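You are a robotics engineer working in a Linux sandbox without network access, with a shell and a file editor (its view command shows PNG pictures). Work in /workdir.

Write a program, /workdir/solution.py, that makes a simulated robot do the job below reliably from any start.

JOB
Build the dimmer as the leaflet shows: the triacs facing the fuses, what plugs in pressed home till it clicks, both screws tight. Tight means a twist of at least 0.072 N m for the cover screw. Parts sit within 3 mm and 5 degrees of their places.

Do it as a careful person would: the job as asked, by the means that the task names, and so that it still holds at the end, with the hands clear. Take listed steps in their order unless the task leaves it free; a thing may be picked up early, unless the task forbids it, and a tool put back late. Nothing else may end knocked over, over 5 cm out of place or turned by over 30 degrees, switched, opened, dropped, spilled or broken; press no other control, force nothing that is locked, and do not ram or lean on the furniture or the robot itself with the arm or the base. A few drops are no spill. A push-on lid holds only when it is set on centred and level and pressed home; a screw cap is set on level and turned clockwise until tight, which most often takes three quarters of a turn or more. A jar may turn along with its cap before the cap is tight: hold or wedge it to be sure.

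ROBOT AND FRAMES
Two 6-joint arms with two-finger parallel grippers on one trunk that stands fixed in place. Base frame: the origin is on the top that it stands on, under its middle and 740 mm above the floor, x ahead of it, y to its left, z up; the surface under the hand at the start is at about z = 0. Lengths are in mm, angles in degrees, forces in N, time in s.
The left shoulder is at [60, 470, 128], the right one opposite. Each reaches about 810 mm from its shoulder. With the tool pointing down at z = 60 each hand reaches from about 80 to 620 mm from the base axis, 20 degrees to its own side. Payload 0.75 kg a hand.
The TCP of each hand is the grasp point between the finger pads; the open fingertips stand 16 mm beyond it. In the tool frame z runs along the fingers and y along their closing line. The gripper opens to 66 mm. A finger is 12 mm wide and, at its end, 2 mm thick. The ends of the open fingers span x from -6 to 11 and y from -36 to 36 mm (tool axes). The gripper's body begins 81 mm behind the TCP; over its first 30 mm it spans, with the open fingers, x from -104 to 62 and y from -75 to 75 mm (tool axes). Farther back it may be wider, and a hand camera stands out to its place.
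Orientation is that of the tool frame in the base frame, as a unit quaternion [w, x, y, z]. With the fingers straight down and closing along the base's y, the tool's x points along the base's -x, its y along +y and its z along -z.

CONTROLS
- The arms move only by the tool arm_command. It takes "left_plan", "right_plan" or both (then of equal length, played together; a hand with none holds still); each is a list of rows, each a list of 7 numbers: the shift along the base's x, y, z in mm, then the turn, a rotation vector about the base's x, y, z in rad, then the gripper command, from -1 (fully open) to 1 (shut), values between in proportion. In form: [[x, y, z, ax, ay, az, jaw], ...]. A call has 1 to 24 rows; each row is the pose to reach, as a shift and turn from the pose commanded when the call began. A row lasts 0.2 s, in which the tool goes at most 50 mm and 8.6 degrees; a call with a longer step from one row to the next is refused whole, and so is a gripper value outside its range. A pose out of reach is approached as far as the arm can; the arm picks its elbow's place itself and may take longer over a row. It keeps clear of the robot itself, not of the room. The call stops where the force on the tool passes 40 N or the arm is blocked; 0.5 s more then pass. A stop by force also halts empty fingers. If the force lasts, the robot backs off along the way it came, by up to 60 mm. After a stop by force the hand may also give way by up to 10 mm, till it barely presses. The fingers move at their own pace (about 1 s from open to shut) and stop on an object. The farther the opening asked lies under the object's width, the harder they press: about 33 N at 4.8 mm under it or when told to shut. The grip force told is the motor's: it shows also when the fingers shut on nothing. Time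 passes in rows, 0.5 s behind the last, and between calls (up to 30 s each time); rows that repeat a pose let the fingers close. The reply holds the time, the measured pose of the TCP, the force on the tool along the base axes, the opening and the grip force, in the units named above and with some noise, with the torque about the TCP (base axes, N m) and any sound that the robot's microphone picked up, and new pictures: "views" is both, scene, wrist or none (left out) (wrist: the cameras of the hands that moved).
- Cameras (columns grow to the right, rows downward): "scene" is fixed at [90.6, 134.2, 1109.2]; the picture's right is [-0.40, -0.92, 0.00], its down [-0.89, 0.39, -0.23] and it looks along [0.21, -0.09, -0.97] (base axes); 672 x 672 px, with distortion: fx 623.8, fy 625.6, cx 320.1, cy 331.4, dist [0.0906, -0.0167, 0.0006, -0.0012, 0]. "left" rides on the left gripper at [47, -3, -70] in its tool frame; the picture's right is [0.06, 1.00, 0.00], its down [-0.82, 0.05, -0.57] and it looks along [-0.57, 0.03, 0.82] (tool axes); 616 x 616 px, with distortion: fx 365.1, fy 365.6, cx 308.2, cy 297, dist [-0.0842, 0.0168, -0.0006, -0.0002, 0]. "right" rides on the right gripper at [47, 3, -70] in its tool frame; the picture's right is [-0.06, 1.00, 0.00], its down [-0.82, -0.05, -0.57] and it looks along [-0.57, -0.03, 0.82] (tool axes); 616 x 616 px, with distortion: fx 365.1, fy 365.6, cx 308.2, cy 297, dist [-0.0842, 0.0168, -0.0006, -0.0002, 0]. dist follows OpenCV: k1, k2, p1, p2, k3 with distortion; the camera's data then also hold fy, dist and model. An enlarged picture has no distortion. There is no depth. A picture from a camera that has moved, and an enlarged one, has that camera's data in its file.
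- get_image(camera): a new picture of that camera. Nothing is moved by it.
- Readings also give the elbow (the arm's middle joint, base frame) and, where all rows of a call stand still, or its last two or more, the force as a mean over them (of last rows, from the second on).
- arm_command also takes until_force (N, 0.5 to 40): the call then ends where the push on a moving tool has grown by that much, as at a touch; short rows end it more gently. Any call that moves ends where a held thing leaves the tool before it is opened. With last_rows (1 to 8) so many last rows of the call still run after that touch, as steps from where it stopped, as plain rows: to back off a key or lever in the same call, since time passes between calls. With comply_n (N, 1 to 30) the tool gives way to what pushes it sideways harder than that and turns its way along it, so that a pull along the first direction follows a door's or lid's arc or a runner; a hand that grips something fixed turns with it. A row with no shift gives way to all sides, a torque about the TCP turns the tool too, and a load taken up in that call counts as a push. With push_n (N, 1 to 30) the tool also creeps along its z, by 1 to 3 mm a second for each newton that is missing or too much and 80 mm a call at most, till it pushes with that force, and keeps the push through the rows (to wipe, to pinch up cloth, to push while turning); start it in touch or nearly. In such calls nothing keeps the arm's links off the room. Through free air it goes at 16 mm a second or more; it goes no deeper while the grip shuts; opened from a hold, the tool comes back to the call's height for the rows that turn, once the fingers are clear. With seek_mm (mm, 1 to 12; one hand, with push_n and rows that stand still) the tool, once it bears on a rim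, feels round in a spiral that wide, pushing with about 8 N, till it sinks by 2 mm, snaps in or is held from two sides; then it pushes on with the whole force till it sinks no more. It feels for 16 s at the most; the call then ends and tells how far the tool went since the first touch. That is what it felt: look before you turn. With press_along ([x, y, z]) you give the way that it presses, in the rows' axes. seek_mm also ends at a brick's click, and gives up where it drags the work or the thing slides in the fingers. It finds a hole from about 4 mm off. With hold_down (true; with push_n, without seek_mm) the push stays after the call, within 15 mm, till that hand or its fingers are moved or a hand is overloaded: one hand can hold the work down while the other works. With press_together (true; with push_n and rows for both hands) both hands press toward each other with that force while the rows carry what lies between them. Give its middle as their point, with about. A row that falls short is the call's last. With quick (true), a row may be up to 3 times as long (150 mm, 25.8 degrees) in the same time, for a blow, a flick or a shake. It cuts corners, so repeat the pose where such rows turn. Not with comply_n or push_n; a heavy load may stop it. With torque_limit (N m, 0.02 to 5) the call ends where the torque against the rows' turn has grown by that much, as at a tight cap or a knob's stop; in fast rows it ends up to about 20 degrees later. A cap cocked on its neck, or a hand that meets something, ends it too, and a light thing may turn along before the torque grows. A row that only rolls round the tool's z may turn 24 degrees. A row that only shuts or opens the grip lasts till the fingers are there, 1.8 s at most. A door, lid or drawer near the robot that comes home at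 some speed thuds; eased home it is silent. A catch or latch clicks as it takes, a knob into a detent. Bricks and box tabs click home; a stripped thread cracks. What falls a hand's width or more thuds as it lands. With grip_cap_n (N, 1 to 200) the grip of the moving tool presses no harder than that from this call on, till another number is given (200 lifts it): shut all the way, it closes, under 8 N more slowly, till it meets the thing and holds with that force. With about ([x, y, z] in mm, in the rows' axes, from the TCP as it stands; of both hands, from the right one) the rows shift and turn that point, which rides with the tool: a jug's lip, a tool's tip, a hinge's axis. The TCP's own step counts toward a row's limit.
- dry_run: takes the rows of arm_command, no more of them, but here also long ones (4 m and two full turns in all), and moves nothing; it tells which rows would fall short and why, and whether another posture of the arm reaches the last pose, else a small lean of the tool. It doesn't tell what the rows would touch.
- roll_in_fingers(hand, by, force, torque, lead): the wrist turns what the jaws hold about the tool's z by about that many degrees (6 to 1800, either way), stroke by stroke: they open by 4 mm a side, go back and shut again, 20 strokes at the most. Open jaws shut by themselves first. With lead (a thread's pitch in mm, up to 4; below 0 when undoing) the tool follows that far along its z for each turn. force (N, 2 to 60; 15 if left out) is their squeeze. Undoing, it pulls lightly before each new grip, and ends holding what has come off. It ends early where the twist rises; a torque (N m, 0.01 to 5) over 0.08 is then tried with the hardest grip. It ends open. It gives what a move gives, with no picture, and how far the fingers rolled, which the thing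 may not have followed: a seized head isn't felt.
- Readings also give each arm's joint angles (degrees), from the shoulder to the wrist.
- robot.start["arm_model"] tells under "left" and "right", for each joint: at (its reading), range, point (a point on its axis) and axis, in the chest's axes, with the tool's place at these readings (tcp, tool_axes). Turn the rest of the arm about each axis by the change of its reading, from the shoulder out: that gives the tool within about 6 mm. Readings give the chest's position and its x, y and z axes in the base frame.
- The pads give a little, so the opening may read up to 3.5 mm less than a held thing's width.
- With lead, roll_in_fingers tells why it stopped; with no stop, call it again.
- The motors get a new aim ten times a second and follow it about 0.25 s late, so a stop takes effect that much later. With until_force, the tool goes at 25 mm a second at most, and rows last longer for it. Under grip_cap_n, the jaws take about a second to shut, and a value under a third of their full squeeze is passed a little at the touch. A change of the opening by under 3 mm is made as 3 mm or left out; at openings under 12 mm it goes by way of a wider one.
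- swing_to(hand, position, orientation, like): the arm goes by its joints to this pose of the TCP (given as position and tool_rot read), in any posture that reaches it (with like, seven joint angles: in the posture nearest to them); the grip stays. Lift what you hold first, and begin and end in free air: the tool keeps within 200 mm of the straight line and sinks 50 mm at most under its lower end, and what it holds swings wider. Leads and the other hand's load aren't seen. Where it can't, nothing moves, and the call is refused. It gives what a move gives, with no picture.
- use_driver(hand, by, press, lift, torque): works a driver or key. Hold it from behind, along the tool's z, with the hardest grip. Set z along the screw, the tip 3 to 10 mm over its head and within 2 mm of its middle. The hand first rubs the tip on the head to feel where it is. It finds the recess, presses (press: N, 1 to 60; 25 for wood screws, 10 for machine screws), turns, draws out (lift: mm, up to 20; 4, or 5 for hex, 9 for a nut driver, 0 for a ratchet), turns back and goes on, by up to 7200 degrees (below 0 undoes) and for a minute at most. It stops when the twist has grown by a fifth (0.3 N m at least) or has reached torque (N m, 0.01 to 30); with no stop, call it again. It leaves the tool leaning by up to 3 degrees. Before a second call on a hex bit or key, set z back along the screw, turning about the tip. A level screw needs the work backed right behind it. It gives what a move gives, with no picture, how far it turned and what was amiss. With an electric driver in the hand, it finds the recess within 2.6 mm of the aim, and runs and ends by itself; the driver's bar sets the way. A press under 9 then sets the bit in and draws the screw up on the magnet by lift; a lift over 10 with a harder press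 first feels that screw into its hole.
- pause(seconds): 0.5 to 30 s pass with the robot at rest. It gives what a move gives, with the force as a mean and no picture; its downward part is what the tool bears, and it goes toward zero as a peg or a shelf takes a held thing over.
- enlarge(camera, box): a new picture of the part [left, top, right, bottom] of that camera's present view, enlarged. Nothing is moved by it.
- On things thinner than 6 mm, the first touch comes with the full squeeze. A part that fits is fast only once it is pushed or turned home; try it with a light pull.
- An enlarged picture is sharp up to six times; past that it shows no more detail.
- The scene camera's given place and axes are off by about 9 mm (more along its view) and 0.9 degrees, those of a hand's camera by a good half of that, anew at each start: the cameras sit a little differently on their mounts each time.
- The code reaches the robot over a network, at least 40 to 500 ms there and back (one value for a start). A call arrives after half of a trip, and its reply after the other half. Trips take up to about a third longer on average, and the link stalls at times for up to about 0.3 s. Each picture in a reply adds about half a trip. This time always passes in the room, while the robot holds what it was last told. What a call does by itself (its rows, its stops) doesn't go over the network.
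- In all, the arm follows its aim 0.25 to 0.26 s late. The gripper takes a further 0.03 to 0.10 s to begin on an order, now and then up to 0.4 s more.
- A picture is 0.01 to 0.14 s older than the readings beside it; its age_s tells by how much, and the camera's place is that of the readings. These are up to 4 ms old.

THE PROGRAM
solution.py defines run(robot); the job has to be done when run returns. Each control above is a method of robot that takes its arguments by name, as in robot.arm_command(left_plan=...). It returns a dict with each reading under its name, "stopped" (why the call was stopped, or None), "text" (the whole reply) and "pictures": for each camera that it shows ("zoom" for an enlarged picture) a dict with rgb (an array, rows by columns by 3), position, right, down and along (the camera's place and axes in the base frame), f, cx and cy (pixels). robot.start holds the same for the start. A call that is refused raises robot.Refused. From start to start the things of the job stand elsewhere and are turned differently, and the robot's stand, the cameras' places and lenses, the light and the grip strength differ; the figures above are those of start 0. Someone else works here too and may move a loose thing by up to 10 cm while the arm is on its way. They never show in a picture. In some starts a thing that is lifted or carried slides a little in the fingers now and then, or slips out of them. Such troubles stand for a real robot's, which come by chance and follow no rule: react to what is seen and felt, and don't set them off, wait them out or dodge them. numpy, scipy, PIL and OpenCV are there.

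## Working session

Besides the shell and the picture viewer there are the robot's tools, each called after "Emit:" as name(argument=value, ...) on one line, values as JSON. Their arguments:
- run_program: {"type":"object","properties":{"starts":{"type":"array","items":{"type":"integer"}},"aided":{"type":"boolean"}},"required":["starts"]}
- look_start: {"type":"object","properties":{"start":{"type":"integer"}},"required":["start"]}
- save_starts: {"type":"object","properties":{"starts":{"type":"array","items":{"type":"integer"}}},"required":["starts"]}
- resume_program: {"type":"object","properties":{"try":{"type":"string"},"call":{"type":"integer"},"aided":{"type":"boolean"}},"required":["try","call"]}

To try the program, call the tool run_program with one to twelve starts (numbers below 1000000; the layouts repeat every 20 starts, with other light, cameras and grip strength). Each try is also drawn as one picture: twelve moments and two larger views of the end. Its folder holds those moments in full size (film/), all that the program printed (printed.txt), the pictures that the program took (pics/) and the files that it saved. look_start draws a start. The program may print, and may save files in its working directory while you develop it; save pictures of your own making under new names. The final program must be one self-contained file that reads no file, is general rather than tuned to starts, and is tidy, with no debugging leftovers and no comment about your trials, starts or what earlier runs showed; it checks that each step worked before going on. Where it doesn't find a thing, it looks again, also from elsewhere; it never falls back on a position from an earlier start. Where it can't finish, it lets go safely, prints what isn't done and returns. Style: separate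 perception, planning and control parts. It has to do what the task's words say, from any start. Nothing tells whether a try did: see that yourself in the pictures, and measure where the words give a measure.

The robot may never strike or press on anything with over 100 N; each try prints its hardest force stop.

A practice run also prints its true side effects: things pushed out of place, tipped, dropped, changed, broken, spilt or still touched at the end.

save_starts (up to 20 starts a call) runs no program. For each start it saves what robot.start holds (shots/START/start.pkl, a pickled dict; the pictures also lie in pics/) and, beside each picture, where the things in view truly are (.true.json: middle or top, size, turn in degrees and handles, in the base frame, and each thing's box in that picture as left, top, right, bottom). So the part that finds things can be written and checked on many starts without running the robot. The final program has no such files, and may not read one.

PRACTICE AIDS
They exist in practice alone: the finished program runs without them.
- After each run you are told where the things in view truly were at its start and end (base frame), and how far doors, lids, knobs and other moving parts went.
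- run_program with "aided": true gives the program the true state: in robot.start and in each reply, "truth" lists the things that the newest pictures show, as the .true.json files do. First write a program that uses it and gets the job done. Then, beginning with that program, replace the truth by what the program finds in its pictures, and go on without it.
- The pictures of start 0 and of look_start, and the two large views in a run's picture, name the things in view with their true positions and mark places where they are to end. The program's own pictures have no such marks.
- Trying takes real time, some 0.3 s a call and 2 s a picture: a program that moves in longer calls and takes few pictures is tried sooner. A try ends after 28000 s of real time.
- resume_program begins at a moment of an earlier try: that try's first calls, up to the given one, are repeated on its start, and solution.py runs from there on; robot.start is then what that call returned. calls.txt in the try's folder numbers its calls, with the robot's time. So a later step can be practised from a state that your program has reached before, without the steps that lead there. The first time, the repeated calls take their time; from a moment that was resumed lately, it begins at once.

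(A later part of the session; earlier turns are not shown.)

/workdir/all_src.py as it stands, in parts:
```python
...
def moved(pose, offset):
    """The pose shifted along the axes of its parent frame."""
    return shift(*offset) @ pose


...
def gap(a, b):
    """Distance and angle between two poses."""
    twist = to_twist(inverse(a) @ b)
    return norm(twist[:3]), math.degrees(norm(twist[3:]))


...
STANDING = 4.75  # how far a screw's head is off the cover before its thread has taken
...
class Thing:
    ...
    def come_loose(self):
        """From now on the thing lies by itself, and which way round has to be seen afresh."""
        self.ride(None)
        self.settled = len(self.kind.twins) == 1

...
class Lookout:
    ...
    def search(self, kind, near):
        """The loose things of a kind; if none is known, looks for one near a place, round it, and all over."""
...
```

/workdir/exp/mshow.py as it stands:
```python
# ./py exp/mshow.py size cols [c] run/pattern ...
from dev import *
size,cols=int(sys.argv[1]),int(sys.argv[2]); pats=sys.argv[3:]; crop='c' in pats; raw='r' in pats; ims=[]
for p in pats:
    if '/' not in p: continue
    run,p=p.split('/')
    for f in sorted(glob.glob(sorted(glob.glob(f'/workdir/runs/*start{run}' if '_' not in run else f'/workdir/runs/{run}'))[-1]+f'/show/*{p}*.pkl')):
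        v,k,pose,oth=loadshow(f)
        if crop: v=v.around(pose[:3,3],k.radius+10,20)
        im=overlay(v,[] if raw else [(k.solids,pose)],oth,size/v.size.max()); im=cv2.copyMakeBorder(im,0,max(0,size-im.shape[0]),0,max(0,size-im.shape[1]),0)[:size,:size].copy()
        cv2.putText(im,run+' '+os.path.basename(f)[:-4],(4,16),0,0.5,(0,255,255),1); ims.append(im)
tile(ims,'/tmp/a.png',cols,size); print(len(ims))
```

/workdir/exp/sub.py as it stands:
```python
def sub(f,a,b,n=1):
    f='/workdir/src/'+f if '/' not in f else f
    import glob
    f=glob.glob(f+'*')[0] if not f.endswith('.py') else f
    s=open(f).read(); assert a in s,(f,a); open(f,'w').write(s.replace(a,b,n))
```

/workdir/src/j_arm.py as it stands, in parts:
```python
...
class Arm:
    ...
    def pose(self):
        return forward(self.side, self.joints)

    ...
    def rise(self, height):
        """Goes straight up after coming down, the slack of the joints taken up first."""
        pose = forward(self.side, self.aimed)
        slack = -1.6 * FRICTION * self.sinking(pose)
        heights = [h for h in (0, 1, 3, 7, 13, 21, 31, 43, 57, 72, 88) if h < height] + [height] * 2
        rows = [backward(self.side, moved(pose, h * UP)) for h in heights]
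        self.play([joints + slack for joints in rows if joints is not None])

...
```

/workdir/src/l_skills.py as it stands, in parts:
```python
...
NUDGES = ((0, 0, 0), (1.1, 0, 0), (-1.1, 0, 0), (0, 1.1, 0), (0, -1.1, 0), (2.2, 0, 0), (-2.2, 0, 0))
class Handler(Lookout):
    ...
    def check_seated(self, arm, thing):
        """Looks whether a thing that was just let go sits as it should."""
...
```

```bash
cd /workdir && cat > exp/ch63.py <<'EOF'
from sub import sub
sub('l_', '''        if not seat.clicks:
            self.check_seated(arm, thing)
''', '''        try:
            if not seat.clicks:
                self.check_seated(arm, thing)
        except Trouble:
            thing.come_loose()
            raise
''')
sub('l_', '''"""Lowers the load into its seat and presses it till it clicks, if it is to; tries a little aside if need be."""''',
 '''"""Lowers the load into its seat and presses it home, trying a little aside where it catches on the rim."""''')
sub('l_', '''        for nudge in NUDGES:
            view''', '''        for _ in NUDGES:
            view''')
sub('l_', '''moved(place, nudge) @''', '''moved(place, NUDGES[seat.tries % len(NUDGES)]) @''')
sub('l_', '''            arm.rise(max(tool[2, 3] + seat.entry + 8 - arm.pose[2, 3], 8))
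''', '''            seat.tries += 1
            arm.rise(max(tool[2, 3] + seat.entry + 8 - arm.pose[2, 3], 8))
''')
sub('c_', '''    thing: what is in it; regrips: how often that was taken afresh; height: how far a screw has still to go down.''',
'''    thing: what is in it; tries, regrips: how often that did not go in, and was taken afresh;
    height: how far a screw has still to go down.''')
sub('c_', '''self.thing, self.regrips, self.height = None, 0, STANDING''', '''self.thing, self.tries, self.regrips, self.height = None, 0, 0, STANDING''')
sub('n_', '''        for bold, thing in itertools.product((False, True), things):''', '''        things = [thing for thing in things if gap(thing.pose, goal)[0] < 15] or things  # a seat is cleared first
        for bold, thing in itertools.product((False, True), things):''')
sub('n_', 'TRIES = 10', 'TRIES = 12')
EOF
./py exp/ch63.py; sed -n '/def work_in/,/def insert/p' src/l_skills.py; sed -n '/def press(/,/def [a-z_]*(/p' src/j_arm.py; grep -n "NUDGES\|TIP_CORNERS\|rot_x" src/*.py | cut -c1-140; for r in 303 313 319; do ./lg 061_start$r | sed -n '/STEP 14 /,/STEP 16 /p' | grep -E "STEP|TROUBLE|lowered|pressed|seated" | sed -E 's/\] \[[^]]*\]$/]/' | cut -c1-70 | tr '\n' ';' | cut -c1-1800; echo; done
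```

```text
    def work_in(self, arm, seat, carrier, seen, place):
        """Lowers the load into its seat and presses it home, trying a little aside where it catches on the rim."""
        thing = arm.load
        for _ in NUDGES:
            view = arm.look()
            if self.measure_load(arm, view) and seat.clicks and seat.regrips < 4:
                seat.regrips += 1
                raise Trouble(f"the {thing.kind.name} has slid too far in the fingers to be pressed in")
            if thing.kind not in LARGE:
                seen = self.measure_carrier(view, carrier)
            tool = seen @ moved(place, NUDGES[seat.tries % len(NUDGES)]) @ inverse(thing.local)
            arm.approach(moved(tool, (seat.entry + 2.5) * UP), 0.65)
            if thing.kind is not SCREW or self.lower(arm, moved(tool, (seat.entry - 2.2) * UP), 0, 0.6):
                self.lower(arm, tool, seat.entry, seat.proud)
                guided = arm.pose[2, 3] - tool[2, 3] < seat.entry - 0.6
                clicked = self.press_home(arm, seat.forces if guided else ())
                if clicked or not seat.clicks and arm.pose[2, 3] - tool[2, 3] < seat.proud:
                    return
            seat.tries += 1
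            arm.rise(max(tool[2, 3] + seat.entry + 8 - arm.pose[2, 3], 8))
        raise Trouble(f"the {thing.kind.name} does not go in")

    def insert(self, move, seat, carrier):
    def press(self, pose, force):
        """Leans on whatever holds the tool at a pose, straight down with a force in N."""
        joints = self.solve(pose)
        lever = jacobian(self.side, joints)[2] * math.degrees(1e-3)
        start, goal = self.aimed, joints - np.degrees(force * lever / STIFFNESS)
        self.play([start + (goal - start) * share for share in (0.25, 0.5, 0.75, 1.0, 1.0, 1.0)])

    def roll(self, degrees, axis, step=22.0):
src/a_geometry.py:45:def rot_x(degrees):
src/c_models.py:35:        self.rests = [self.resting(rot_x(180) if up[2] == -1 else aligning(up, UP)) for up in ups]
src/c_models.py:37:        self.symmetries = [rot_z(360 * k / count) @ rot_x(flip) for k in range(count) for flip in (0, 180)[:1 + flips]]
src/c_models.py:135:HALF_TURNS = (rot_x(180), rot_y(180), rot_z(180))
src/d_kinematics.py:18:    wrist = elbow @ shift(FOREARM) @ rot_x(joints[3]) @ rot_y(joints[4])
src/d_kinematics.py:19:    return waist, elbow, wrist, wrist @ rot_x(joints[5]) @ WRIST_TO_TOOL
src/f_finding.py:225:        trials = [best.pose @ turned(np.eye(4), rot_y(a) @ rot_x(b), 88 * UP) for a, b in rocking]
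src/i_planning.py:140:    return rot_z(heading(point - SHOULDERS[side])) @ rot_x(aside) @ rot_y(-out) @ rot_z(roll) @ rot_y(180)
src/i_planning.py:162:TIP_CORNERS = np.array([[-1.4, 0.0, 16.0], [8.6, 0.0, 16.0]])
src/i_planning.py:194:            yield moved(tool, max(0.0, floor + 1.2 - apply(tool, TIP_CORNERS)[:, 2].min()) * UP), span, cost
src/l_skills.py:6:NUDGES = ((0, 0, 0), (1.1, 0, 0), (-1.1, 0, 0), (0, 1.1, 0), (0, -1.1, 0), (2.2, 0, 0), (-2.2, 0, 0))
src/l_skills.py:71:        depth = apply(planned, thing.kind.pinch)[2] + span / 2 - apply(tool, TIP_CORNERS)[:, 2].min()
src/l_skills.py:167:        for _ in NUDGES:
src/l_skills.py:174:            tool = seen @ moved(place, NUDGES[seat.tries % len(NUDGES)]) @ inverse(thing.local)
src/m_screws.py:121:        for nudge in 2 * NUDGES[:5]:
[504|1249] STEP 14 fit the screw real 1059 cpu 81;[519|1287] lowered -0.8 [1.01 0.34 -0.93];[520|1288] lowered -0.8 [0.91 0.14 -0.13];[538|1332] lowered -0.8 [0.9 0.61 -0.89];[539|1333] lowered -0.8 [1.97 0.42 2.79];[540|1335] pressed 8 [-0.03 -0.1 -0.12];[541|1337] pressed 12 [-0.03 0. -0.22];[549|1353] lowered -0.8 [0.18 0.05 -0.4];[550|1354] lowered -0.8 [-0.45 0.77 -0.81];[551|1356] pressed 8 [0.28 0.2 -0.03];[552|1358] pressed 12 [0.27 0.2 -0.13];[557|1365] seated 0.85 [-0.03 -0.13 -0.66] 0.1;[557|1365] STEP 15 fit the screw real 1168 cpu 86;[576|1411] lowered -0.8 [-0.69 0.24 -0.93];[577|1412] lowered -0.8 [-0.56 0.51 0.95];[597|1461] lowered -0.8 [0.15 0.12 -1.05];[598|1463] lowered -0.8 [0.22 0.03 0.34];[599|1465] pressed 8 [-0.11 0.01 -0.02];[600|1466] pressed 12 [-0.11 0.01 -0.02];[606|1477] lowered -0.8 [0.39 0.26 -1.08];[607|1478] lowered -0.8 [-0.03 0.27 0.5];[608|1480] pressed 8 [-0.02 0.01 -0.12];[609|1482] pressed 12 [-0.12 0.01 -0.23];[615|1492] lowered -0.8 [0.69 0.21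 2.18];[621|1503] lowered -0.8 [0.29 -0.59 -0.98];[622|1504] lowered -0.8 [0.47 -0.79 2.52];[623|1506] pressed 8 [-0.12 -0.09 -0.12];[624|1508] pressed 12 [-0.32 0.11 -0.23];[630|1518] lowered -0.8 [0.32 0.15 -1.04];[631|1520] lowered -0.8 [0.51 -0.54 1.07];[632|1521] pressed 8 [-0.11 -0.09 -0.03];[633|1523] pressed 12 [-0.12 -0.09 -0.13];[639|1533] lowered -0.8 [0.62 -0.15 2.56];[647|1550] lowered -0.8 [0.75 0.06 2.42];[648|1552] TROUBLE 15 fit the screw the screw does not go in ;[653|1565] lowered 15.0 [-0.39 3.08 13.55];[654|1567] lowered 7.0 [-0.12 2.03 5.73];[655|1569] lowered -0.8 [-0.46 1.56 0.22];[664|1585] seated 0.28 [-0.65 1.75 -0.08] 0.4;[667|1589] seated 0.3 [-0.48 -0.36 -0.07] 0.1;[685|1632] lowered -0.8 [-0.06 0.75 -1.34];[686|1634] lowered -0.8 [0.33 -0.14 0.06];[687|1636] 

[515|1277] STEP 14 fit the screw real 1091 cpu 84;[530|1314] lowered -0.8 [-0.92 1.39 -1.15];[531|1315] lowered -0.8 [-1.52 1.5 -0.41];[549|1358] lowered -0.8 [-0.96 0.06 -0.64];[550|1360] lowered -0.8 [-0.58 0.19 0.61];[551|1362] pressed 8 [0.07 0.11 -0.11];[552|1364] pressed 12 [-0.03 0.22 -0.19];[558|1374] lowered -0.8 [-0.55 0.42 -0.41];[559|1375] lowered -0.8 [-0.28 0.66 0.78];[560|1377] pressed 8 [-0.05 0.22 -0.1];[561|1379] pressed 12 [-0.08 0.22 -0.13];[567|1389] lowered -0.8 [-0.25 0.47 -0.21];[568|1390] lowered -0.8 [0.11 -0.32 1.05];[569|1392] pressed 8 [-0.02 0.01 0.01];[570|1394] pressed 12 [-0.1 0.11 -0.06];[576|1404] lowered -0.8 [-0.7 0.52 -1.15];[577|1405] lowered -0.8 [-0.57 0.44 0.74];[578|1407] pressed 8 [0.11 0. -0.07];[579|1409] pressed 12 [0.06 0.11 -0.12];[585|1419] lowered -0.8 [-0.7 0.09 2.21];[590|1427] lowered -0.8 [0.23 0.33 2.22];[597|1440] lowered -0.8 [0.72 -0.51 0.08];[598|1442] lowered -0.8 [1.12 -0.49 2.44];[599|1443] pressed 8 [-0.75 -1.11 -1.23];[600|1445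] pressed 12 [-0.75 -1.01 -1.33];[602|1449] TROUBLE 14 fit the screw the screw does not go in ;[607|1464] lowered 15.0 [0.1 -0.14 14.06];[608|1466] lowered 7.0 [-0.33 0.1 6.71];[609|1467] lowered -0.8 [-0.43 0.3 0.14];[618|1483] seated 0.25 [-1.73 1.41 -0.15] 0.5;[621|1487] seated 0.35 [0.11 0.12 0.03] 0.0;[638|1528] lowered -0.8 [-0.06 -0.16 -1.12];[639|1530] lowered -0.8 [-0.05 -0.24 0.37];[640|1532] pressed 8 [-0.02 0.22 -0.18];[641|1534] pressed 12 [0.06 0.22 -0.2];[646|1540] seated 0.72 [0.71 -0.43 -0.62] 0.3;[646|1540] STEP 15 fit the screw real 1353 cpu 93;[650|1550] TROUBLE 15 fit the screw the screw is not where it was ;[660|1567] seated 0.26 [-2.09 1.8 -0.24] 0.4;[663|1571] seated 0.33 [0.02 0.16 0.11] 0.1;[679|1612] lowered -0.8 [-1.2 0.07 -0.97];[680|1614] lowered -0.8 [-

[529|1266] STEP 14 fit the screw real 1085 cpu 85;[545|1301] lowered -0.8 [-0.08 0.33 -0.27];[546|1302] lowered -0.8 [-0.11 0.03 0.43];[566|1347] lowered -0.8 [0.79 0.55 -0.45];[567|1348] lowered -0.8 [0.33 -0.53 -0.5];[568|1350] pressed 8 [-0.49 0.3 -0.54];[569|1352] pressed 12 [-0.41 0.28 -0.6];[574|1358] seated 0.83 [-0.09 0.37 -0.58] 0.2;[574|1358] STEP 15 fit the screw real 1165 cpu 89;[588|1387] lowered -0.8 [-0.46 2.02 -0.34];[589|1388] lowered -0.8 [-0.29 1.9 0.88];[606|1426] lowered -0.8 [-0.41 1.05 -1.85];[607|1427] lowered -0.8 [0.19 0.3 1.84];[608|1429] pressed 8 [0.08 -0.05 -0.17];[609|1430] pressed 12 [-0.02 -0.1 -0.13];[615|1440] lowered -0.8 [-0.61 -0.01 -0.09];[616|1441] lowered -0.8 [-0.15 -0.26 1.41];[617|1443] pressed 8 [0.61 -0.12 -0.45];[618|1445] pressed 12 [0.71 -0.07 -0.5];[627|1462] lowered -0.8 [0.85 -0.19 -0.42];[628|1464] lowered -0.8 [0.77 -1.43 1.05];[629|1466] pressed 8 [0. -0.09 -0.11];[630|1467] pressed 12 [-0.02 -0.03 -0.19];[637|1479] lowered -0.8 [-0.01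 1.04 -0.23];[638|1481] lowered -0.8 [0.41 0.83 2.4];[639|1482] pressed 8 [-0.17 0.1 -0.26];[640|1484] pressed 12 [-0.52 0.34 -0.47];[648|1499] lowered -0.8 [-0.13 0.5 -1.2];[649|1500] lowered -0.8 [0.46 -0.29 1.8];[650|1502] pressed 8 [0.19 -0.22 -0.17];[651|1504] pressed 12 [0.19 -0.23 -0.27];[659|1519] lowered -0.8 [-0.19 -1.07 2.09];[665|1529] lowered -0.8 [0.12 -0.29 1.99];[666|1531] TROUBLE 15 fit the screw the screw does not go in ;[671|1542] lowered 15.0 [0.89 0.12 12.61];[672|1544] lowered 7.0 [0.61 -0.03 7.4];[673|1546] lowered -0.8 [0.61 -0.05 0.8];[682|1562] seated 0.26 [-1.34 1.46 -0.08] 0.3;[685|1565] seated 0.32 [0.13 -0.19 0.06] 0.0;[700|1597] lowered -0.8 [-0.2 1.06 -0.89];[701|1598] lowered -0.8 [-0.16 -0.13 0.15];[702|1600] pressed 8 [-0. -0.03 -0.86];[703|1602] pres
```

```bash
cd /workdir && sed -n '/^def seated/,/^def /p' src/*.py; cat src/m_screws.py; for r in runs/061_*; do grep -E "STEP 1[89]|driver|tight|twist" $r/log.txt | grep -vE "STEP|measure|held|MOVE" | sed -E 's/ +/ /g' | cut -c1-230 | head -8; echo; done | head -60
```

```text
def seated(view, kind, expected, others, heights=(0.0,)):
    """The pose of a thing if a close view shows it where it is expected, or at some height over that; else None."""
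    fit, expected = max(((track(view, kind, guess, others, 1.6, 0.0, spread((2, 2, 1), 2)), guess)
                         for guess in (moved(expected, height * UP) for height in heights)),
                        key=lambda pair: pair[0].count)
    P('  seated', round(fit.quality, 2), fit.pose[:3, 3] - expected[:3, 3], round(angle_between(fit.pose[:3, 2], expected[:3, 2]), 1)) #dev
    SHOW('seated', view, kind, fit.pose, others) #dev
    level = angle_between(fit.pose[:3, 2], expected[:3, 2]) < (2 if kind in LARGE else 6)
    return fit.pose if fit.quality > 0.4 and gap(fit.pose, expected)[0] < 3.5 and level else None


def screw_height(view, hole, others):

# ======================================================================================
# Control, part 4: the cover screws and the screwdriver
# ======================================================================================

FINGER_STROKE, DRIVER_STROKE = 300.0, 200.0  # degrees
PITCH = 0.8
TIGHT = 0.28  # N m as read, which includes the wrist's friction
TIP_UNSEEN = np.array([-1.8, 0.0, 2.5])  # the driver's tip as the hand camera shows it lies so far from where it bears
SCREW_IN_FINGERS = shift(3.0, 0.0, 16.0)


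def hole_of(seat):
    """The middle of the rim of a screw's hole, on the cover."""
    return shift(*seat.pose[:2, 3], COVER_HEIGHT)


class Fitter(Handler):
    """Runs the screws down with the fingers, then tightens them with the screwdriver."""

    driver_home = handled = None

    def over_hole(self, seat, point, roll, lean=0.0):
        """A frame at a point over a screw's hole, its z down and rolled so far from the way the arm faces."""
        place = apply(self.world.topmost().pose @ hole_of(seat), point)
        return moved(posture("left", place, lean, 0, -roll), place)

    def driver_at(self, seat, point):
        """The pose of the tool that has the screwdriver's tip at a point over a screw; it leans only to reach."""
        to_tool = inverse(self.spindle(self.left))
        for lean in range(9):
            joints = backward("left", self.over_hole(seat, SCREW_TOP + 30 * UP, 0, lean) @ to_tool)
            if joints is not None and joints[2] > 34:
                return self.over_hole(seat, SCREW_TOP + point, -DRIVER_STROKE / 2, lean) @ to_tool
        raise Trouble("the screw is too far away for the screwdriver")

    def see_screw(self, seat):
        """Looks at a screw's hole, aslant and then from above; gives the height of the screw in it, or None."""
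        arm, cover = self.left, self.world.topmost()
        place = apply(cover.pose, seat.pose[:3, 3])
        for distance, slant in ((150, 0.6), (140, 0.0)):
            view = self.look_at(arm, place, distance, slant * unit((place - SHOULDERS["left"]) * (1, 1, 0)) - UP)
            hole = self.measure_carrier(view, cover) @ hole_of(seat)
            view = arm.look_closely(view, hole[:3, 3], 16)
            height = screw_height(view, hole, self.world.scene(view, *self.world.all_of(SCREW)))
            if height is not None:
                return height
        return None

    def review_screw(self, seat):
        """After trouble: brings the world into line with what is in a screw's hole."""
        height, screw = self.see_screw(seat), Thing(SCREW, seat.pose)
        screw.carrier, seat.thing = self.world.topmost(), None
        self.world.things = [thing for thing in self.world.things
                             if thing.kind is not SCREW or not thing.overlaps(screw)]
        seat.height = STANDING if height is None else max(height, seat.height)
        if height is not None:
            self.world.things.append(screw)
            seat.thing = screw

    def run_down(self, seat):
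        """Turns a screw in by its head, the fingertips just clear of the cover."""
        arm, to_tool = self.left, inverse(SCREW_IN_FINGERS)
        arm.set_opening(19.0)
        self.hover(arm, self.over_hole(seat, 16 * UP, -FINGER_STROKE / 2) @ to_tool)
        while seat.height > 0:
            self.measure_carrier(arm.look(), self.world.topmost())
            arm.approach(self.over_hole(seat, max(seat.height - 1.0, 0.7) * UP, -FINGER_STROKE / 2) @ to_tool, 1.2)
            arm.grip(0.0)
            P('  stroke', round(seat.height, 2), arm.opening, apply(inverse(arm.pose), seat.thing.pose[:3, 3])) #dev
            if not 6.0 < arm.opening < 10.5:
                raise Trouble("the fingers missed the screw's head")
            arm.roll(FINGER_STROKE, SCREW_IN_FINGERS)
            seat.height -= PITCH * FINGER_STROKE / 360
            P('     end', arm.opening, apply(inverse(arm.pose), seat.thing.pose[:3, 3]), arm.reply['left_moment'][2], arm.force) #dev
            arm.grip(19.0)
            arm.rise(10)
            if seat.height > 0:
                arm.roll(-FINGER_STROKE, SCREW_IN_FINGERS)

    def swivel(self, arm, end, spot):
        """Sets the screwdriver's tip on a spot and lowers the tool to a pose, so that it turns between the fingers."""
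        start = moved(end, spot + UP - apply(end @ arm.load.local, DRIVER_TIP))
        self.hover(arm, moved(start, 8 * UP))
        a, b = apply(start, PINCH) - spot, apply(end, PINCH) - spot
        shares = np.r_[np.linspace(0, 0.9, 12), 0.95, 0.98, 1, 1]
        arc = [np.interp(share, (0, 1), (norm(a) - 1, norm(b))) * unit(a + (b - a) * share) - a for share in shares]
        arm.play([arm.solve(moved(start, offset)) for offset in (4 * UP, *arc)])
        P('  swivelled', arm.pose[:3, 3] - end[:3, 3], arm.force, arm.opening) #dev

    def take_driver(self, near):
        """Picks the screwdriver up and turns it to lie along the fingers."""
        arm = self.left
        for _ in range(3):
            self.handled = driver = self.search(DRIVER, near)[0]
            if self.take(driver, Planner(self.world, (arm,), driver, True).driver_grasp(driver.pose)):
                break
        else:
            raise Trouble("the screwdriver does not lie still")
        if self.driver_home is None:
            self.driver_home = arm.taken[1]
        arm.rise(20)
        end, length = Planner(self.world, (arm,), driver).swivel()
        if end is None:
            raise Trouble("no room to turn the screwdriver")
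        self.swivel(arm, end, apply(end, PINCH + length * UP))
        driver.local = shift(*PINCH + length * UP) @ rot_y(180) @ shift(*-DRIVER_TIP)
        arm.rise(30)
        self.measure_load(arm, arm.look())

    def spindle(self, arm):
        """The screwdriver's tip in the tool's frame, its z in line with the wrist: a roll about that spares the arm."""
        tip = apply(arm.load.local, DRIVER_TIP) + TIP_UNSEEN
        if angle_between(arm.load.local[:3, 2], -UP) > 9:
            raise Trouble("the screwdriver is askew in the fingers")
        return shift(*tip) @ aligning(UP, tip + HAND_LENGTH * UP)

    def tighten(self, seat):
        """Turns a screw with the screwdriver until it holds against the turn."""
        arm = self.left
        for nudge in 2 * NUDGES[:5]:
            self.hover(arm, self.driver_at(seat, 22 * UP))
            view = arm.look()
            self.measure_load(arm, view)
            self.measure_carrier(view, self.world.topmost())
            spindle, tool = self.spindle(arm), self.driver_at(seat, nudge)
            arm.approach(moved(tool, 6 * UP), 0.8, point=spindle[:3, 3])
            arm.glide(moved(tool, -13 * UP), 1.5)
            P('  driver in', spindle[:3, 3], apply(arm.pose, spindle[:3, 3]) - apply(self.world.topmost().pose @ hole_of(seat), SCREW_TOP), arm.force, arm.joints) #dev
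            tight = arm.twist(DRIVER_STROKE, spindle, TIGHT)
            P('  twisted', tight, apply(arm.pose, spindle[:3, 3]) - apply(self.world.topmost().pose @ hole_of(seat), SCREW_TOP), arm.force, arm.reply['left_moment'], arm.joints) #dev
            arm.unwind(spindle)
            arm.rise(24)
            P('  out', arm.force, arm.reply['left_moment']) #dev
            if tight:
                return
        raise Trouble("the screw does not get tight")

    def put_back(self, arm):
        """As for other things; the screwdriver goes to where it first lay, its tip touching first."""
        if arm.load.kind is not DRIVER:
            return super().put_back(arm)
        move = Planner(self.world, (arm,), arm.load, True).driver_grasp(self.driver_home)
        self.swivel(arm, moved(move.target @ inverse(move.hold), -UP), apply(move.target, DRIVER_TIP))
        return self.release(arm, None, move.target, 45)

[47|95] cand screwdriver 0.6 [540.14 200.77 11.25] 1 False
[47|95] cand screwdriver 0.25 [673.26 593.04 11.24] 0 False
[717|1591] driver in [ -1.18 6.88 186.64] [ 0.58 -0.43 -2.03] [-1. -0.9 14.6] [-30.36 -3.11 89.77 0.03 90.93 -99.69]
[718|1592] twist 192.0 0.01 [-0.9 -0.3 15.7] [363.65 291.27 62.4 ]
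[719|1593] twist 184.0 0.05 [-1.9 -1.2 14.6] [363.91 290.93 62.41]
[720|1594] twist 176.0 0.04 [-1.1 -0.4 12.8] [364.26 291.69 62.32]
[721|1595] twist 168.0 0.06 [-0.3 0. 15.8] [364.68 291.98 62.34]
[722|1596] twist 160.0 -0.03 [-2.5 0.2 7.9] [364.82 292.27 61.98]

[47|121] cand screwdriver 0.38 [567.38 340.54 11.25] 1 False
[71|188] cand screwdriver 0.52 [555.2 230.57 11.24] 1 False
[913|2481] driver in [ 2.85 3.23 185.23] [ 0.98 0.46 -2.09] [-0.3 -1.5 13.9] [-30.01 -2.6 89.48 0.64 91.35 -99.96]
[914|2483] twist 192.0 0.06 [-0.4 -0.1 13.4] [367.44 293.42 61.93]
[915|2484] twist 184.0 0.38 [ 0. -1.6 12.1] [367.86 293.25 61.93]
[915|2484] twisted True [ 1.31 0.29 -2.07] [ 0. -1.6 12.1] [0.02, 0.64, 0.38] [-29.92 -2.66 89.54 0.45 91.15 -86.52]
[922|2502] driver in [ 3.12 3.37 185.19] [ 0.39 0.2 -2.27] [ 4.2 -5.3 12.4] [-47.43 18.85 60.81 0.51 98.75 -99.8 ]
[923|2503] twist 192.0 0.0 [ 4.9 -4.1 10.9] [368.18 133.74 61.62]

[48|106] cand screwdriver 0.52 [550.38 177.27 11.25] 1 False
[48|106] cand screwdriver 0.13 [533.11 355.49 11.24] 0 True

[47|110] cand screwdriver 0.51 [554.15 212.88 11.25] 1 False
[835|1988] driver in [ 11.21 -5.61 186.32] [ 1.65 -0.48 -2.2 ] [ 1.3 -0.4 13.7] [-29.16 -1.33 87.77 1.49 93.24 -99.84]
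[836|1989] twist 192.0 -0.01 [ 1.1 -0.9 11.2] [375.77 293.14 61.74]
[837|1990] twist 184.0 0.04 [-1.2 -0.8 9.1] [375.51 293.02 61.23]
[838|1991] twist 176.0 0.25 [-3.2 2.1 6.2] [375.58 292.6 61.28]
[839|1992] twist 173.0 0.31 [-3.6 0.4 6.7] [375.27 293.13 61.04]
[839|1992] twisted True [ 1.16 -1.11 -2.95] [-3.6 0.4 6.7] [-0.25, 0.17, 0.31] [-29.05 -1.57 88.2 1.6 92.17 -75.5 ]
[845|2007] driver in [ 11.15 -3.11 186.21] [ 0.06 0.51 -1.89] [ 4.7 -5.4 11.9] [-46.76 19.62 59.33 1.56 100.5 -99.79]

[46|98] cand screwdriver 0.57 [551.99 210.45 11.25] 1 False
[769|1800] driver in [ -6.88 2.53 188.44] [ 1.92 -0.25 -1.6 ] [ 1.1 -1.4 14.3] [ -29.52 -1.74 87.77 -0.85 91.86 -100.02]
[770|1801] twist 192.0 -0.04 [-2.8 1.3 7.5] [373.84 292.07 62.24]
[771|1802] twist 184.0 0.07 [-1.1 1.1 9.3] [374.12 291.52 61.26]
[772|1803] twist 176.0 0.08 [-0.8 0.3 11.4] [374.19 291.36 61.18]
[773|1804] twist 168.0 0.38 [-3. -0.3 7.1] [374.24 291.38 61.31]
[773|1804] twisted True [ 2.36 -1.89 -2.69] [-3. -0.3 7.1] [-0.1, 0.08, 0.38] [-29.48 -1.9 88.17 -1.2 91.87 -70.55]
[783|1828] driver in [ -6.42 4.29 188.19] [ 0.7 -0.89 -2.61] [ 4.3 -6.7 9.9] [ -47.35 19.83 58.77 -0.68 99.53 -100.09]

[47|95] cand screwdriver 0.55 [542.61 209.27 11.25] 1 False
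[47|95] cand screwdriver 0.13 [544.45 459.57 11.24] 0 True
[782|1753] driver in [ 14.36 -3.67 185.43] [ 1.42 -0.09 -1.86] [ 2. -0.8 14.8] [-30.03 -2.56 89.29 1.97 92.7 -99.84]
[783|1754] twist 192.0 0.02 [ 1.5 -1. 16. ] [367.2 291.08 62.03]
[784|1755] twist 184.0 0.0 [-0.6 -1.3 13.6] [367.38 291.39 62.06]
[785|1756] twist 176.0 0.03 [ 0.1 -0.3 12.2] [367.46 291.05 62.28]
[786|1757] twist 168.0 0.02 [-0.3 -0.8 12.4] [367.79 291.59 62.15]
[787|1758] twist 160.0 0.03 [-1.8 0.4 11.5] [367.9 291.39 62.07]

[47|97] cand screwdriver 0.57 [550.03 212.17 11.24] 1 False
[47|97] cand screwdriver 0.55 [549.97 214.2 11.25] 0 True
[848|1877] driver in [ 11.16 -13.62 186.44] [ 2.76 -0.2 -0.47] [ 1. -0.4 16. ] [-29.52 -1.93 88.09 1.56 94.45 -99.91]
[849|1878] twist 192.0 0.05 [ 0.9 -1.2 16.2] [373.65 292.29 63.61]
[850|1879] twist 184.0 0.02 [-2.9 0.1 9.9] [373.13 291.36 63.6 ]
[851|1880] twist 176.0 0.04 [ 1.2 -1.4 15.1] [373.73 291.59 63.68]
[852|1881] twist 168.0 0.0 [-0.1 -0.3 11.1] [373.27 290.52 63.65]
[853|1882] twist 160.0 0.02 [ 1.2 -1.2 11.5] [373.56 290.55 63.55]

[49|113] cand screwdriver 0.62 [566.09 226.11 11.25] 1 False
[49|113] cand screwdriver 0.45 [106.04 370.37 11.24] 0 False
[49|113] cand screwdriver 0.14 [558.62 433.6 11.24] 0 True
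```

```bash
cd /workdir && sed -n '/^def screw_height/,/^def /p' src/*.py | head -30; cat > exp/t_seat.py <<'EOF'
import re,glob,collections,numpy as np
q=collections.defaultdict(list)
for r in sorted(glob.glob('/workdir/runs/0[56]*_start*')):
    if r.split('/')[-1]<'054': continue
    try: L=open(r+'/log.txt').read().splitlines()
    except: continue
    step=0
    for l in L:
        if m:=re.search(r'STEP (\d+)',l): step=int(m.group(1))
        if m:=re.search(r'seated (0\.\d+)',l): q[{1:'board',4:'choke',5:'choke',13:'cover',14:'screw',15:'screw'}.get(step,'run')].append(float(m.group(1)))
for k,v in q.items(): print(k,sorted(v))
EOF
./py exp/t_seat.py; grep -h "twisted" runs/061_*/log.txt | sed -E 's/ +/ /g' | awk '{print $3, $0}' | sed -E 's/.*twisted (True|False).*\[[-0-9.]+, [-0-9.]+, ([-0-9.]+)\].*/\1 \2/' | tr '\n' ';'
```

```text
def screw_height(view, hole, others):
    """How far a screw's head is off the rim of a hole, by a close, slanting view; None if that shows no screw there."""
    pose = seated(view, SCREW, hole, others, np.linspace(0, STANDING, 5))
    if pose is None:
        return None
    eye, top = apply(inverse(hole), np.array([view.pose[:3, 3], apply(pose, SCREW_TOP)]))
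    ray = unit(top - eye)
    on_axis = top - ray * (top[:2] @ ray[:2]) / (ray[:2] @ ray[:2] + 0.01)
    P('  height', top, on_axis, ray) #dev
    return float(np.clip(on_axis[2] - SCREW_TOP[2], 0.0, STANDING))


def recognise(view, kind, rest, key_point, spot, others):
board [0.64, 0.64, 0.64, 0.64, 0.65, 0.65, 0.66, 0.66, 0.66, 0.67, 0.67, 0.67, 0.68, 0.69, 0.69, 0.69, 0.7, 0.7, 0.7, 0.7, 0.71, 0.71, 0.73, 0.73, 0.75, 0.76, 0.77, 0.78, 0.81, 0.81, 0.81]
choke [0.52, 0.52, 0.59, 0.6, 0.61, 0.66, 0.66, 0.66, 0.67, 0.67, 0.67, 0.69, 0.7, 0.71, 0.71, 0.71, 0.72, 0.74, 0.74, 0.74, 0.74, 0.75, 0.75, 0.76, 0.77, 0.77, 0.78, 0.78, 0.78, 0.78, 0.78, 0.78, 0.79, 0.79, 0.79, 0.79, 0.8, 0.8, 0.8, 0.81, 0.81, 0.82, 0.82, 0.84, 0.84, 0.84, 0.85, 0.86, 0.87, 0.87, 0.87, 0.88, 0.88, 0.89, 0.9, 0.9, 0.91, 0.93]
cover [0.88, 0.88, 0.89, 0.89, 0.89, 0.89, 0.9, 0.9, 0.9, 0.9, 0.9, 0.9, 0.9, 0.9, 0.9, 0.9, 0.9, 0.91, 0.91, 0.91, 0.91, 0.91, 0.91, 0.91, 0.91, 0.91, 0.91, 0.91, 0.91, 0.91, 0.91, 0.92, 0.92, 0.92, 0.92, 0.92, 0.92, 0.94, 0.94, 0.95, 0.95, 0.96, 0.97, 0.97]
screw [0.14, 0.14, 0.14, 0.15, 0.18, 0.19, 0.2, 0.2, 0.21, 0.21, 0.22, 0.22, 0.22, 0.22, 0.23, 0.23, 0.23, 0.23, 0.23, 0.23, 0.23, 0.23, 0.23, 0.24, 0.24, 0.24, 0.24, 0.24, 0.24, 0.24, 0.24, 0.24, 0.24, 0.24, 0.24, 0.25, 0.25, 0.25, 0.25, 0.25, 0.25, 0.25, 0.25, 0.25, 0.25, 0.25, 0.26, 0.26, 0.26, 0.26, 0.26, 0.26, 0.26, 0.26, 0.26, 0.26, 0.26, 0.26, 0.26, 0.26, 0.27, 0.27, 0.28, 0.28, 0.28, 0.28, 0.29, 0.29, 0.3, 0.3, 0.3, 0.3, 0.3, 0.3, 0.31, 0.31, 0.31, 0.31, 0.31, 0.31, 0.32, 0.32, 0.32, 0.32, 0.32, 0.32, 0.32, 0.33, 0.33, 0.33, 0.33, 0.34, 0.34, 0.34, 0.34, 0.34, 0.35, 0.36, 0.37, 0.37, 0.4, 0.44, 0.52, 0.59, 0.69, 0.72, 0.72, 0.73, 0.74, 0.75, 0.75, 0.75, 0.75, 0.76, 0.77, 0.77, 0.77, 0.78, 0.78, 0.78, 0.78, 0.78, 0.79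, 0.79, 0.79, 0.79, 0.8, 0.8, 0.8, 0.81, 0.81, 0.81, 0.81, 0.82, 0.82, 0.82, 0.82, 0.82, 0.82, 0.82, 0.83, 0.83, 0.83, 0.84, 0.84, 0.84, 0.85, 0.85, 0.85, 0.85, 0.85, 0.85, 0.86, 0.86, 0.86, 0.86, 0.86, 0.86, 0.88, 0.88, 0.89, 0.9, 0.92, 0.93]
run [0.31, 0.5, 0.59, 0.6, 0.61, 0.62, 0.63, 0.63, 0.63, 0.63, 0.64, 0.64, 0.64, 0.65, 0.65, 0.66, 0.67, 0.67, 0.67, 0.68, 0.68, 0.68, 0.68, 0.69, 0.71, 0.71, 0.71, 0.71, 0.71, 0.72, 0.72, 0.72, 0.73, 0.73, 0.73, 0.73, 0.74, 0.78, 0.8, 0.81, 0.83, 0.83, 0.84, 0.84]
True 0.41;True 0.41;True 0.38;True 0.32;True 0.31;True 0.34;True 0.38;True 0.4;True 0.37;True 0.32;False 0.1;True 0.3;True 0.31;True 0.42;True 0.39;True 0.43;False 0.02;True 0.34;True 0.36;True 0.4;True 0.36;True 0.36;False 0.08;True 0.32;True 0.29;
```

```bash
cd /workdir && grep -E -A2 "seated 0\.(4|44|5|52|59|37|36) " runs/05[48]*/log.txt runs/061*/log.txt | sed -E 's/ +/ /g; s#runs/##; s#/log.txt##' | grep -v "^--" | cut -c1-130 | head -50
```

```text
054_start131:[130|346] seated 0.59 [ 0.17 1. -1.12] 0.3
054_start131-[130|346] CHECKPOINT 130
054_start131-[130|346] STEP 5 fit the choke
054_start137:[615|1514] seated 0.59 [-1.53 -0.06 -0.51] 3.1
054_start137-[615|1514] CHECKPOINT 615
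054_start137-[615|1514] STEP 16 run the screw down
054_start142:[653|1698] seated 0.4 [ 2.26 -0.7 -0.31] 0.9
054_start142-[655|1704] carrier cover 0.98 805 [ 0.04 -0.49 -0.34 -0.15 0.02 0.1 ]
054_start142:[656|1704] seated 0.37 [ 0.74 -0.77 0.04] 0.2
054_start142-[656|1704] TROUBLE 14 fit the screw the screw does not sit right
054_start142-[663|1715] carrier cover 0.95 855 [-0.34 0.07 -0.4 -0.21 0.17 -0.06]
058_start155:[544|1499] seated 0.37 [ 0.45 -0.05 -0.03] 0.0
058_start155-[544|1499] MOVE left screw [262.05 285.33 4.63] cost 49 lean 40 40 [360. 360. 4.63]
058_start155-[546|1512] app [ 3.01 2.36 -0.28] [ 0.37 0.36 0.29 2.28 0.37 -2.11] [ 0.21 0.94 -0.08 0.97 -0.16 -0.84]
061_start301:[820|2222] seated 0.59 [-0.85 0.65 -0.51] 1.1
061_start301-[820|2222] height [-0.68 -0.78 5.85] [-0.25 0.09 4.43] [ 0.25 0.51 -0.83]
061_start301-[820|2222] CHECKPOINT 820
061_start306:[153|351] seated 0.52 [ 0.09 1.61 -0.73] 0.3
061_start306-[153|351] CHECKPOINT 153
061_start306-[153|351] STEP 6 fit the capacitor real 383 cpu 34
061_start318:[124|312] seated 0.52 [-0.09 0.91 -0.7 ] 0.3
061_start318-[124|312] CHECKPOINT 124
061_start318-[124|312] STEP 5 fit the choke real 334 cpu 31
```

```bash
cd /workdir && grep -E -B3 -A3 "seated 0\.(44|5|52) " runs/05[5-9]*/log.txt runs/060*/log.txt | sed -E 's/ +/ /g; s#runs/##; s#/log.txt##' | grep -v "^--" | cut -c1-150 | head -40; ./lg 054_start142 | sed -n '/^\[653|/,/STEP 15/p' | head -12; ./py exp/mshow.py 300 4 c r 054_start142/0653 054_start142/0656
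```

```text
055_start102-[289|463] carrier cover 0.93 789 [-3.44 0.07 -0.05 0.01 -0.03 0.46]
055_start102-[290|463] seated 0.29 [ 1.43 -0.34 -0.05] 0.1
055_start102-[292|467] carrier cover 0.99 787 [-0.16 0.12 -0.42 -0.14 0.13 0.08]
055_start102:[293|467] seated 0.44 [-0.01 -0.11 -0.17] 0.1
055_start102-[293|467] CHECKPOINT 293
055_start102-[293|467] STEP 15 fit the screw
055_start102-[294|467] dry_run every row is in reach
055_start142-[492|980] felt [ 0.88 0.49 0.39 1.37 0.2 0.41 0.29 0.5 0.19 1.65 0.3 0.39 0.29 -0. ] [-3.3 4.7 13.6]
055_start142-[492|980] SCAN (0, 0) start [-0.08 -0.04] end [-2.52 0.61] h 2.48 depth 5.35 [-3.3 4.7 13.6] [(0, [366.0, 253.0, 62.0]), (29, [365.0, 259
055_start142-[495|985] carrier cover 0.97 788 [ 0.1 -0.91 0.03 -0. -0.17 0.17]
055_start142:[496|985] seated 0.52 [ 0.74 0.69 -0. ] 0.3
055_start142-[496|985] CHECKPOINT 496
055_start142-[496|985] STEP 15 fit the screw
055_start142-[496|985] MOVE left screw [363.65 260.57 64.07] cost 62 lean 35 35 [460. 360. 4.04]
057_start132-[227|477] stroke 0.08333333333333126 7.8 [ 3.54 0.23 10.94]
057_start132-[228|480] end 8.1 [ 2.4 0.53 10.39] 0.03 [ 3.3 -2.5 8.2]
057_start132-[233|492] carrier cover 0.9 811 [ 0.53 0.56 0.54 -0.17 -0.04 -0.12]
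057_start132:[234|492] seated 0.5 [-1.58 1.36 -0.27] 0.6
057_start132-[234|492] height [-1.36 -1.62 6.1 ] [-0.25 0.1 3.44] [ 0.33 0.51 -0.79]
057_start132-[234|492] CHECKPOINT 234
057_start132-[234|492] STEP 17 run the screw down real 506 cpu 31
[653|1698] seated 0.4 [2.26 -0.7 -0.31] 0.9
[655|1704] carrier cover 0.98 805 [0.04 -0.49 -0.34 -0.15 0.02 0.1]
[656|1704] seated 0.37 [0.74 -0.77 0.04] 0.2
[656|1704] TROUBLE 14 fit the screw the screw does not sit right
[663|1715] carrier cover 0.95 855 [-0.34 0.07 -0.4 -0.21 0.17 -0.06]
[663|1715] MOVE left screw [367.28 252.57 66.01] cost 0 lean 0 0 True
[666|1722] measure screw 0.24 48 0.8 [-0. -0.01 -0.] [1.02 4.24 0.04]
[666|1722] TROUBLE 14 fit the screw the screw is not where it was
[673|1736] carrier cover 0.95 853 [-0.08 -0.11 -0.32 -0.2 0.18 -0.01]
[673|1736] MOVE left screw [366.23 314.73 4.54] cost 14 lean 50 28 True
[677|1746] measure screw 0.66 123 0.75 [-0.03 0. -1.06] [0.15 0.35 -0.08]
[679|1751] at grasp [0.93 -0.56 -1.24 -0.03 0.01 -0.26] [0.1 0.1 3.]
2
```

View /tmp/a.png

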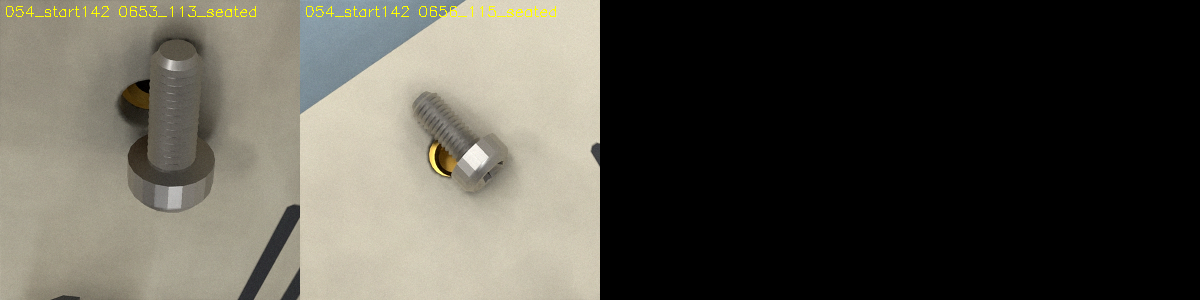

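```bash
cd /workdir && cat > exp/ch64.py <<'EOF'
from sub import sub
sub('f_', 'fit.quality > 0.4 and gap(fit.pose, expected)[0] < 3.5', 'fit.quality > 0.46 and gap(fit.pose, expected)[0] < 3.5')
EOF
./py exp/ch64.py; ./py exp/t_dry.py 0 052_start115 2>&1 | tail -3; ./fin 2>&1 | tail -4; cp solution.py bak/final_062.py; grep -n "P(\|SHOW\|#dev\|traceback\|open(\|pickle" solution.py | head; sed -n 1,45p solution.py; cat > /tmp/names.py <<'EOF'
import ast,builtins,symtable,sys
src=open('/workdir/solution.py').read()
top=symtable.symtable(src,'s','exec')
glob={s.get_name() for s in top.get_symbols() if s.is_assigned() or s.is_imported() or s.is_namespace()}
used=set()
def walk(t):
    for s in t.get_symbols():
        if s.is_referenced() and (s.is_global() or t is top):
            used.add(s.get_name())
            if s.get_name() not in glob and not hasattr(builtins,s.get_name()): print('undefined',s.get_name(),t.get_name())
    for c in t.get_children(): walk(c)
walk(top); print('unused',glob-used)
tree=ast.parse(src)
meths={n.name for c in ast.walk(tree) if isinstance(c,ast.ClassDef) for n in c.body if isinstance(n,ast.FunctionDef)}
attrs={n.attr for n in ast.walk(tree) if isinstance(n,ast.Attribute)}
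print('unused methods',{m for m in meths-attrs if not m.startswith('__')})
stores={n.attr for n in ast.walk(tree) if isinstance(n,ast.Attribute) and isinstance(n.ctx,ast.Store)}
cl={t.id for c in ast.walk(tree) if isinstance(c,ast.ClassDef) for n in c.body if isinstance(n,ast.Assign) for t in ast.walk(n) if isinstance(t,ast.Name)}
print('self attrs undefined',{n.attr for n in ast.walk(tree) if isinstance(n,ast.Attribute) and isinstance(n.value,ast.Name) and n.value.id in('self','arm','seat','thing')}-meths-stores-cl)
EOF
python3 /tmp/names.py
```

```text
052_start115 0 moves 30 rows 4600 299 asked 0 33s
python3.13: No module named pyflakes
2589 solution.py
"""Builds the dimmer as its leaflet shows.

Models:      the parts as unions of convex solids, their seats in the leaflet's order, and the arms' kinematics.
Perception:  finds the parts by their colours, measures them by their edges, and calibrates the arms on the way.
Planning:    chooses grasps, rests on the table for turning a part over, and free ways for the hands.
Control:     picks, fits, presses and screws; every step checks its result and is started afresh if that is wrong.
"""

import collections
import contextlib
import copy
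import functools
import itertools
import math
import re

import cv2
import numpy as np
from scipy.optimize import least_squares
from scipy.sparse.csgraph import dijkstra
from scipy.spatial import ConvexHull
from scipy.spatial.transform import Rotation


# ======================================================================================
# Geometry: poses are 4x4 matrices, lengths mm, angles degrees unless named otherwise
# ======================================================================================

UP = np.array([0.0, 0.0, 1.0])


def shift(x=0.0, y=0.0, z=0.0):
    pose = np.eye(4)
    pose[:3, 3] = x, y, z
    return pose


def _turn(i, j, degrees):
    pose = np.eye(4)
    c, s = math.cos(math.radians(degrees)), math.sin(math.radians(degrees))
    pose[i, i], pose[i, j], pose[j, i], pose[j, j] = c, -s, s, c
    return pose


def rot_x(degrees):
unused {'run'}
unused methods set()
self attrs undefined set()
```

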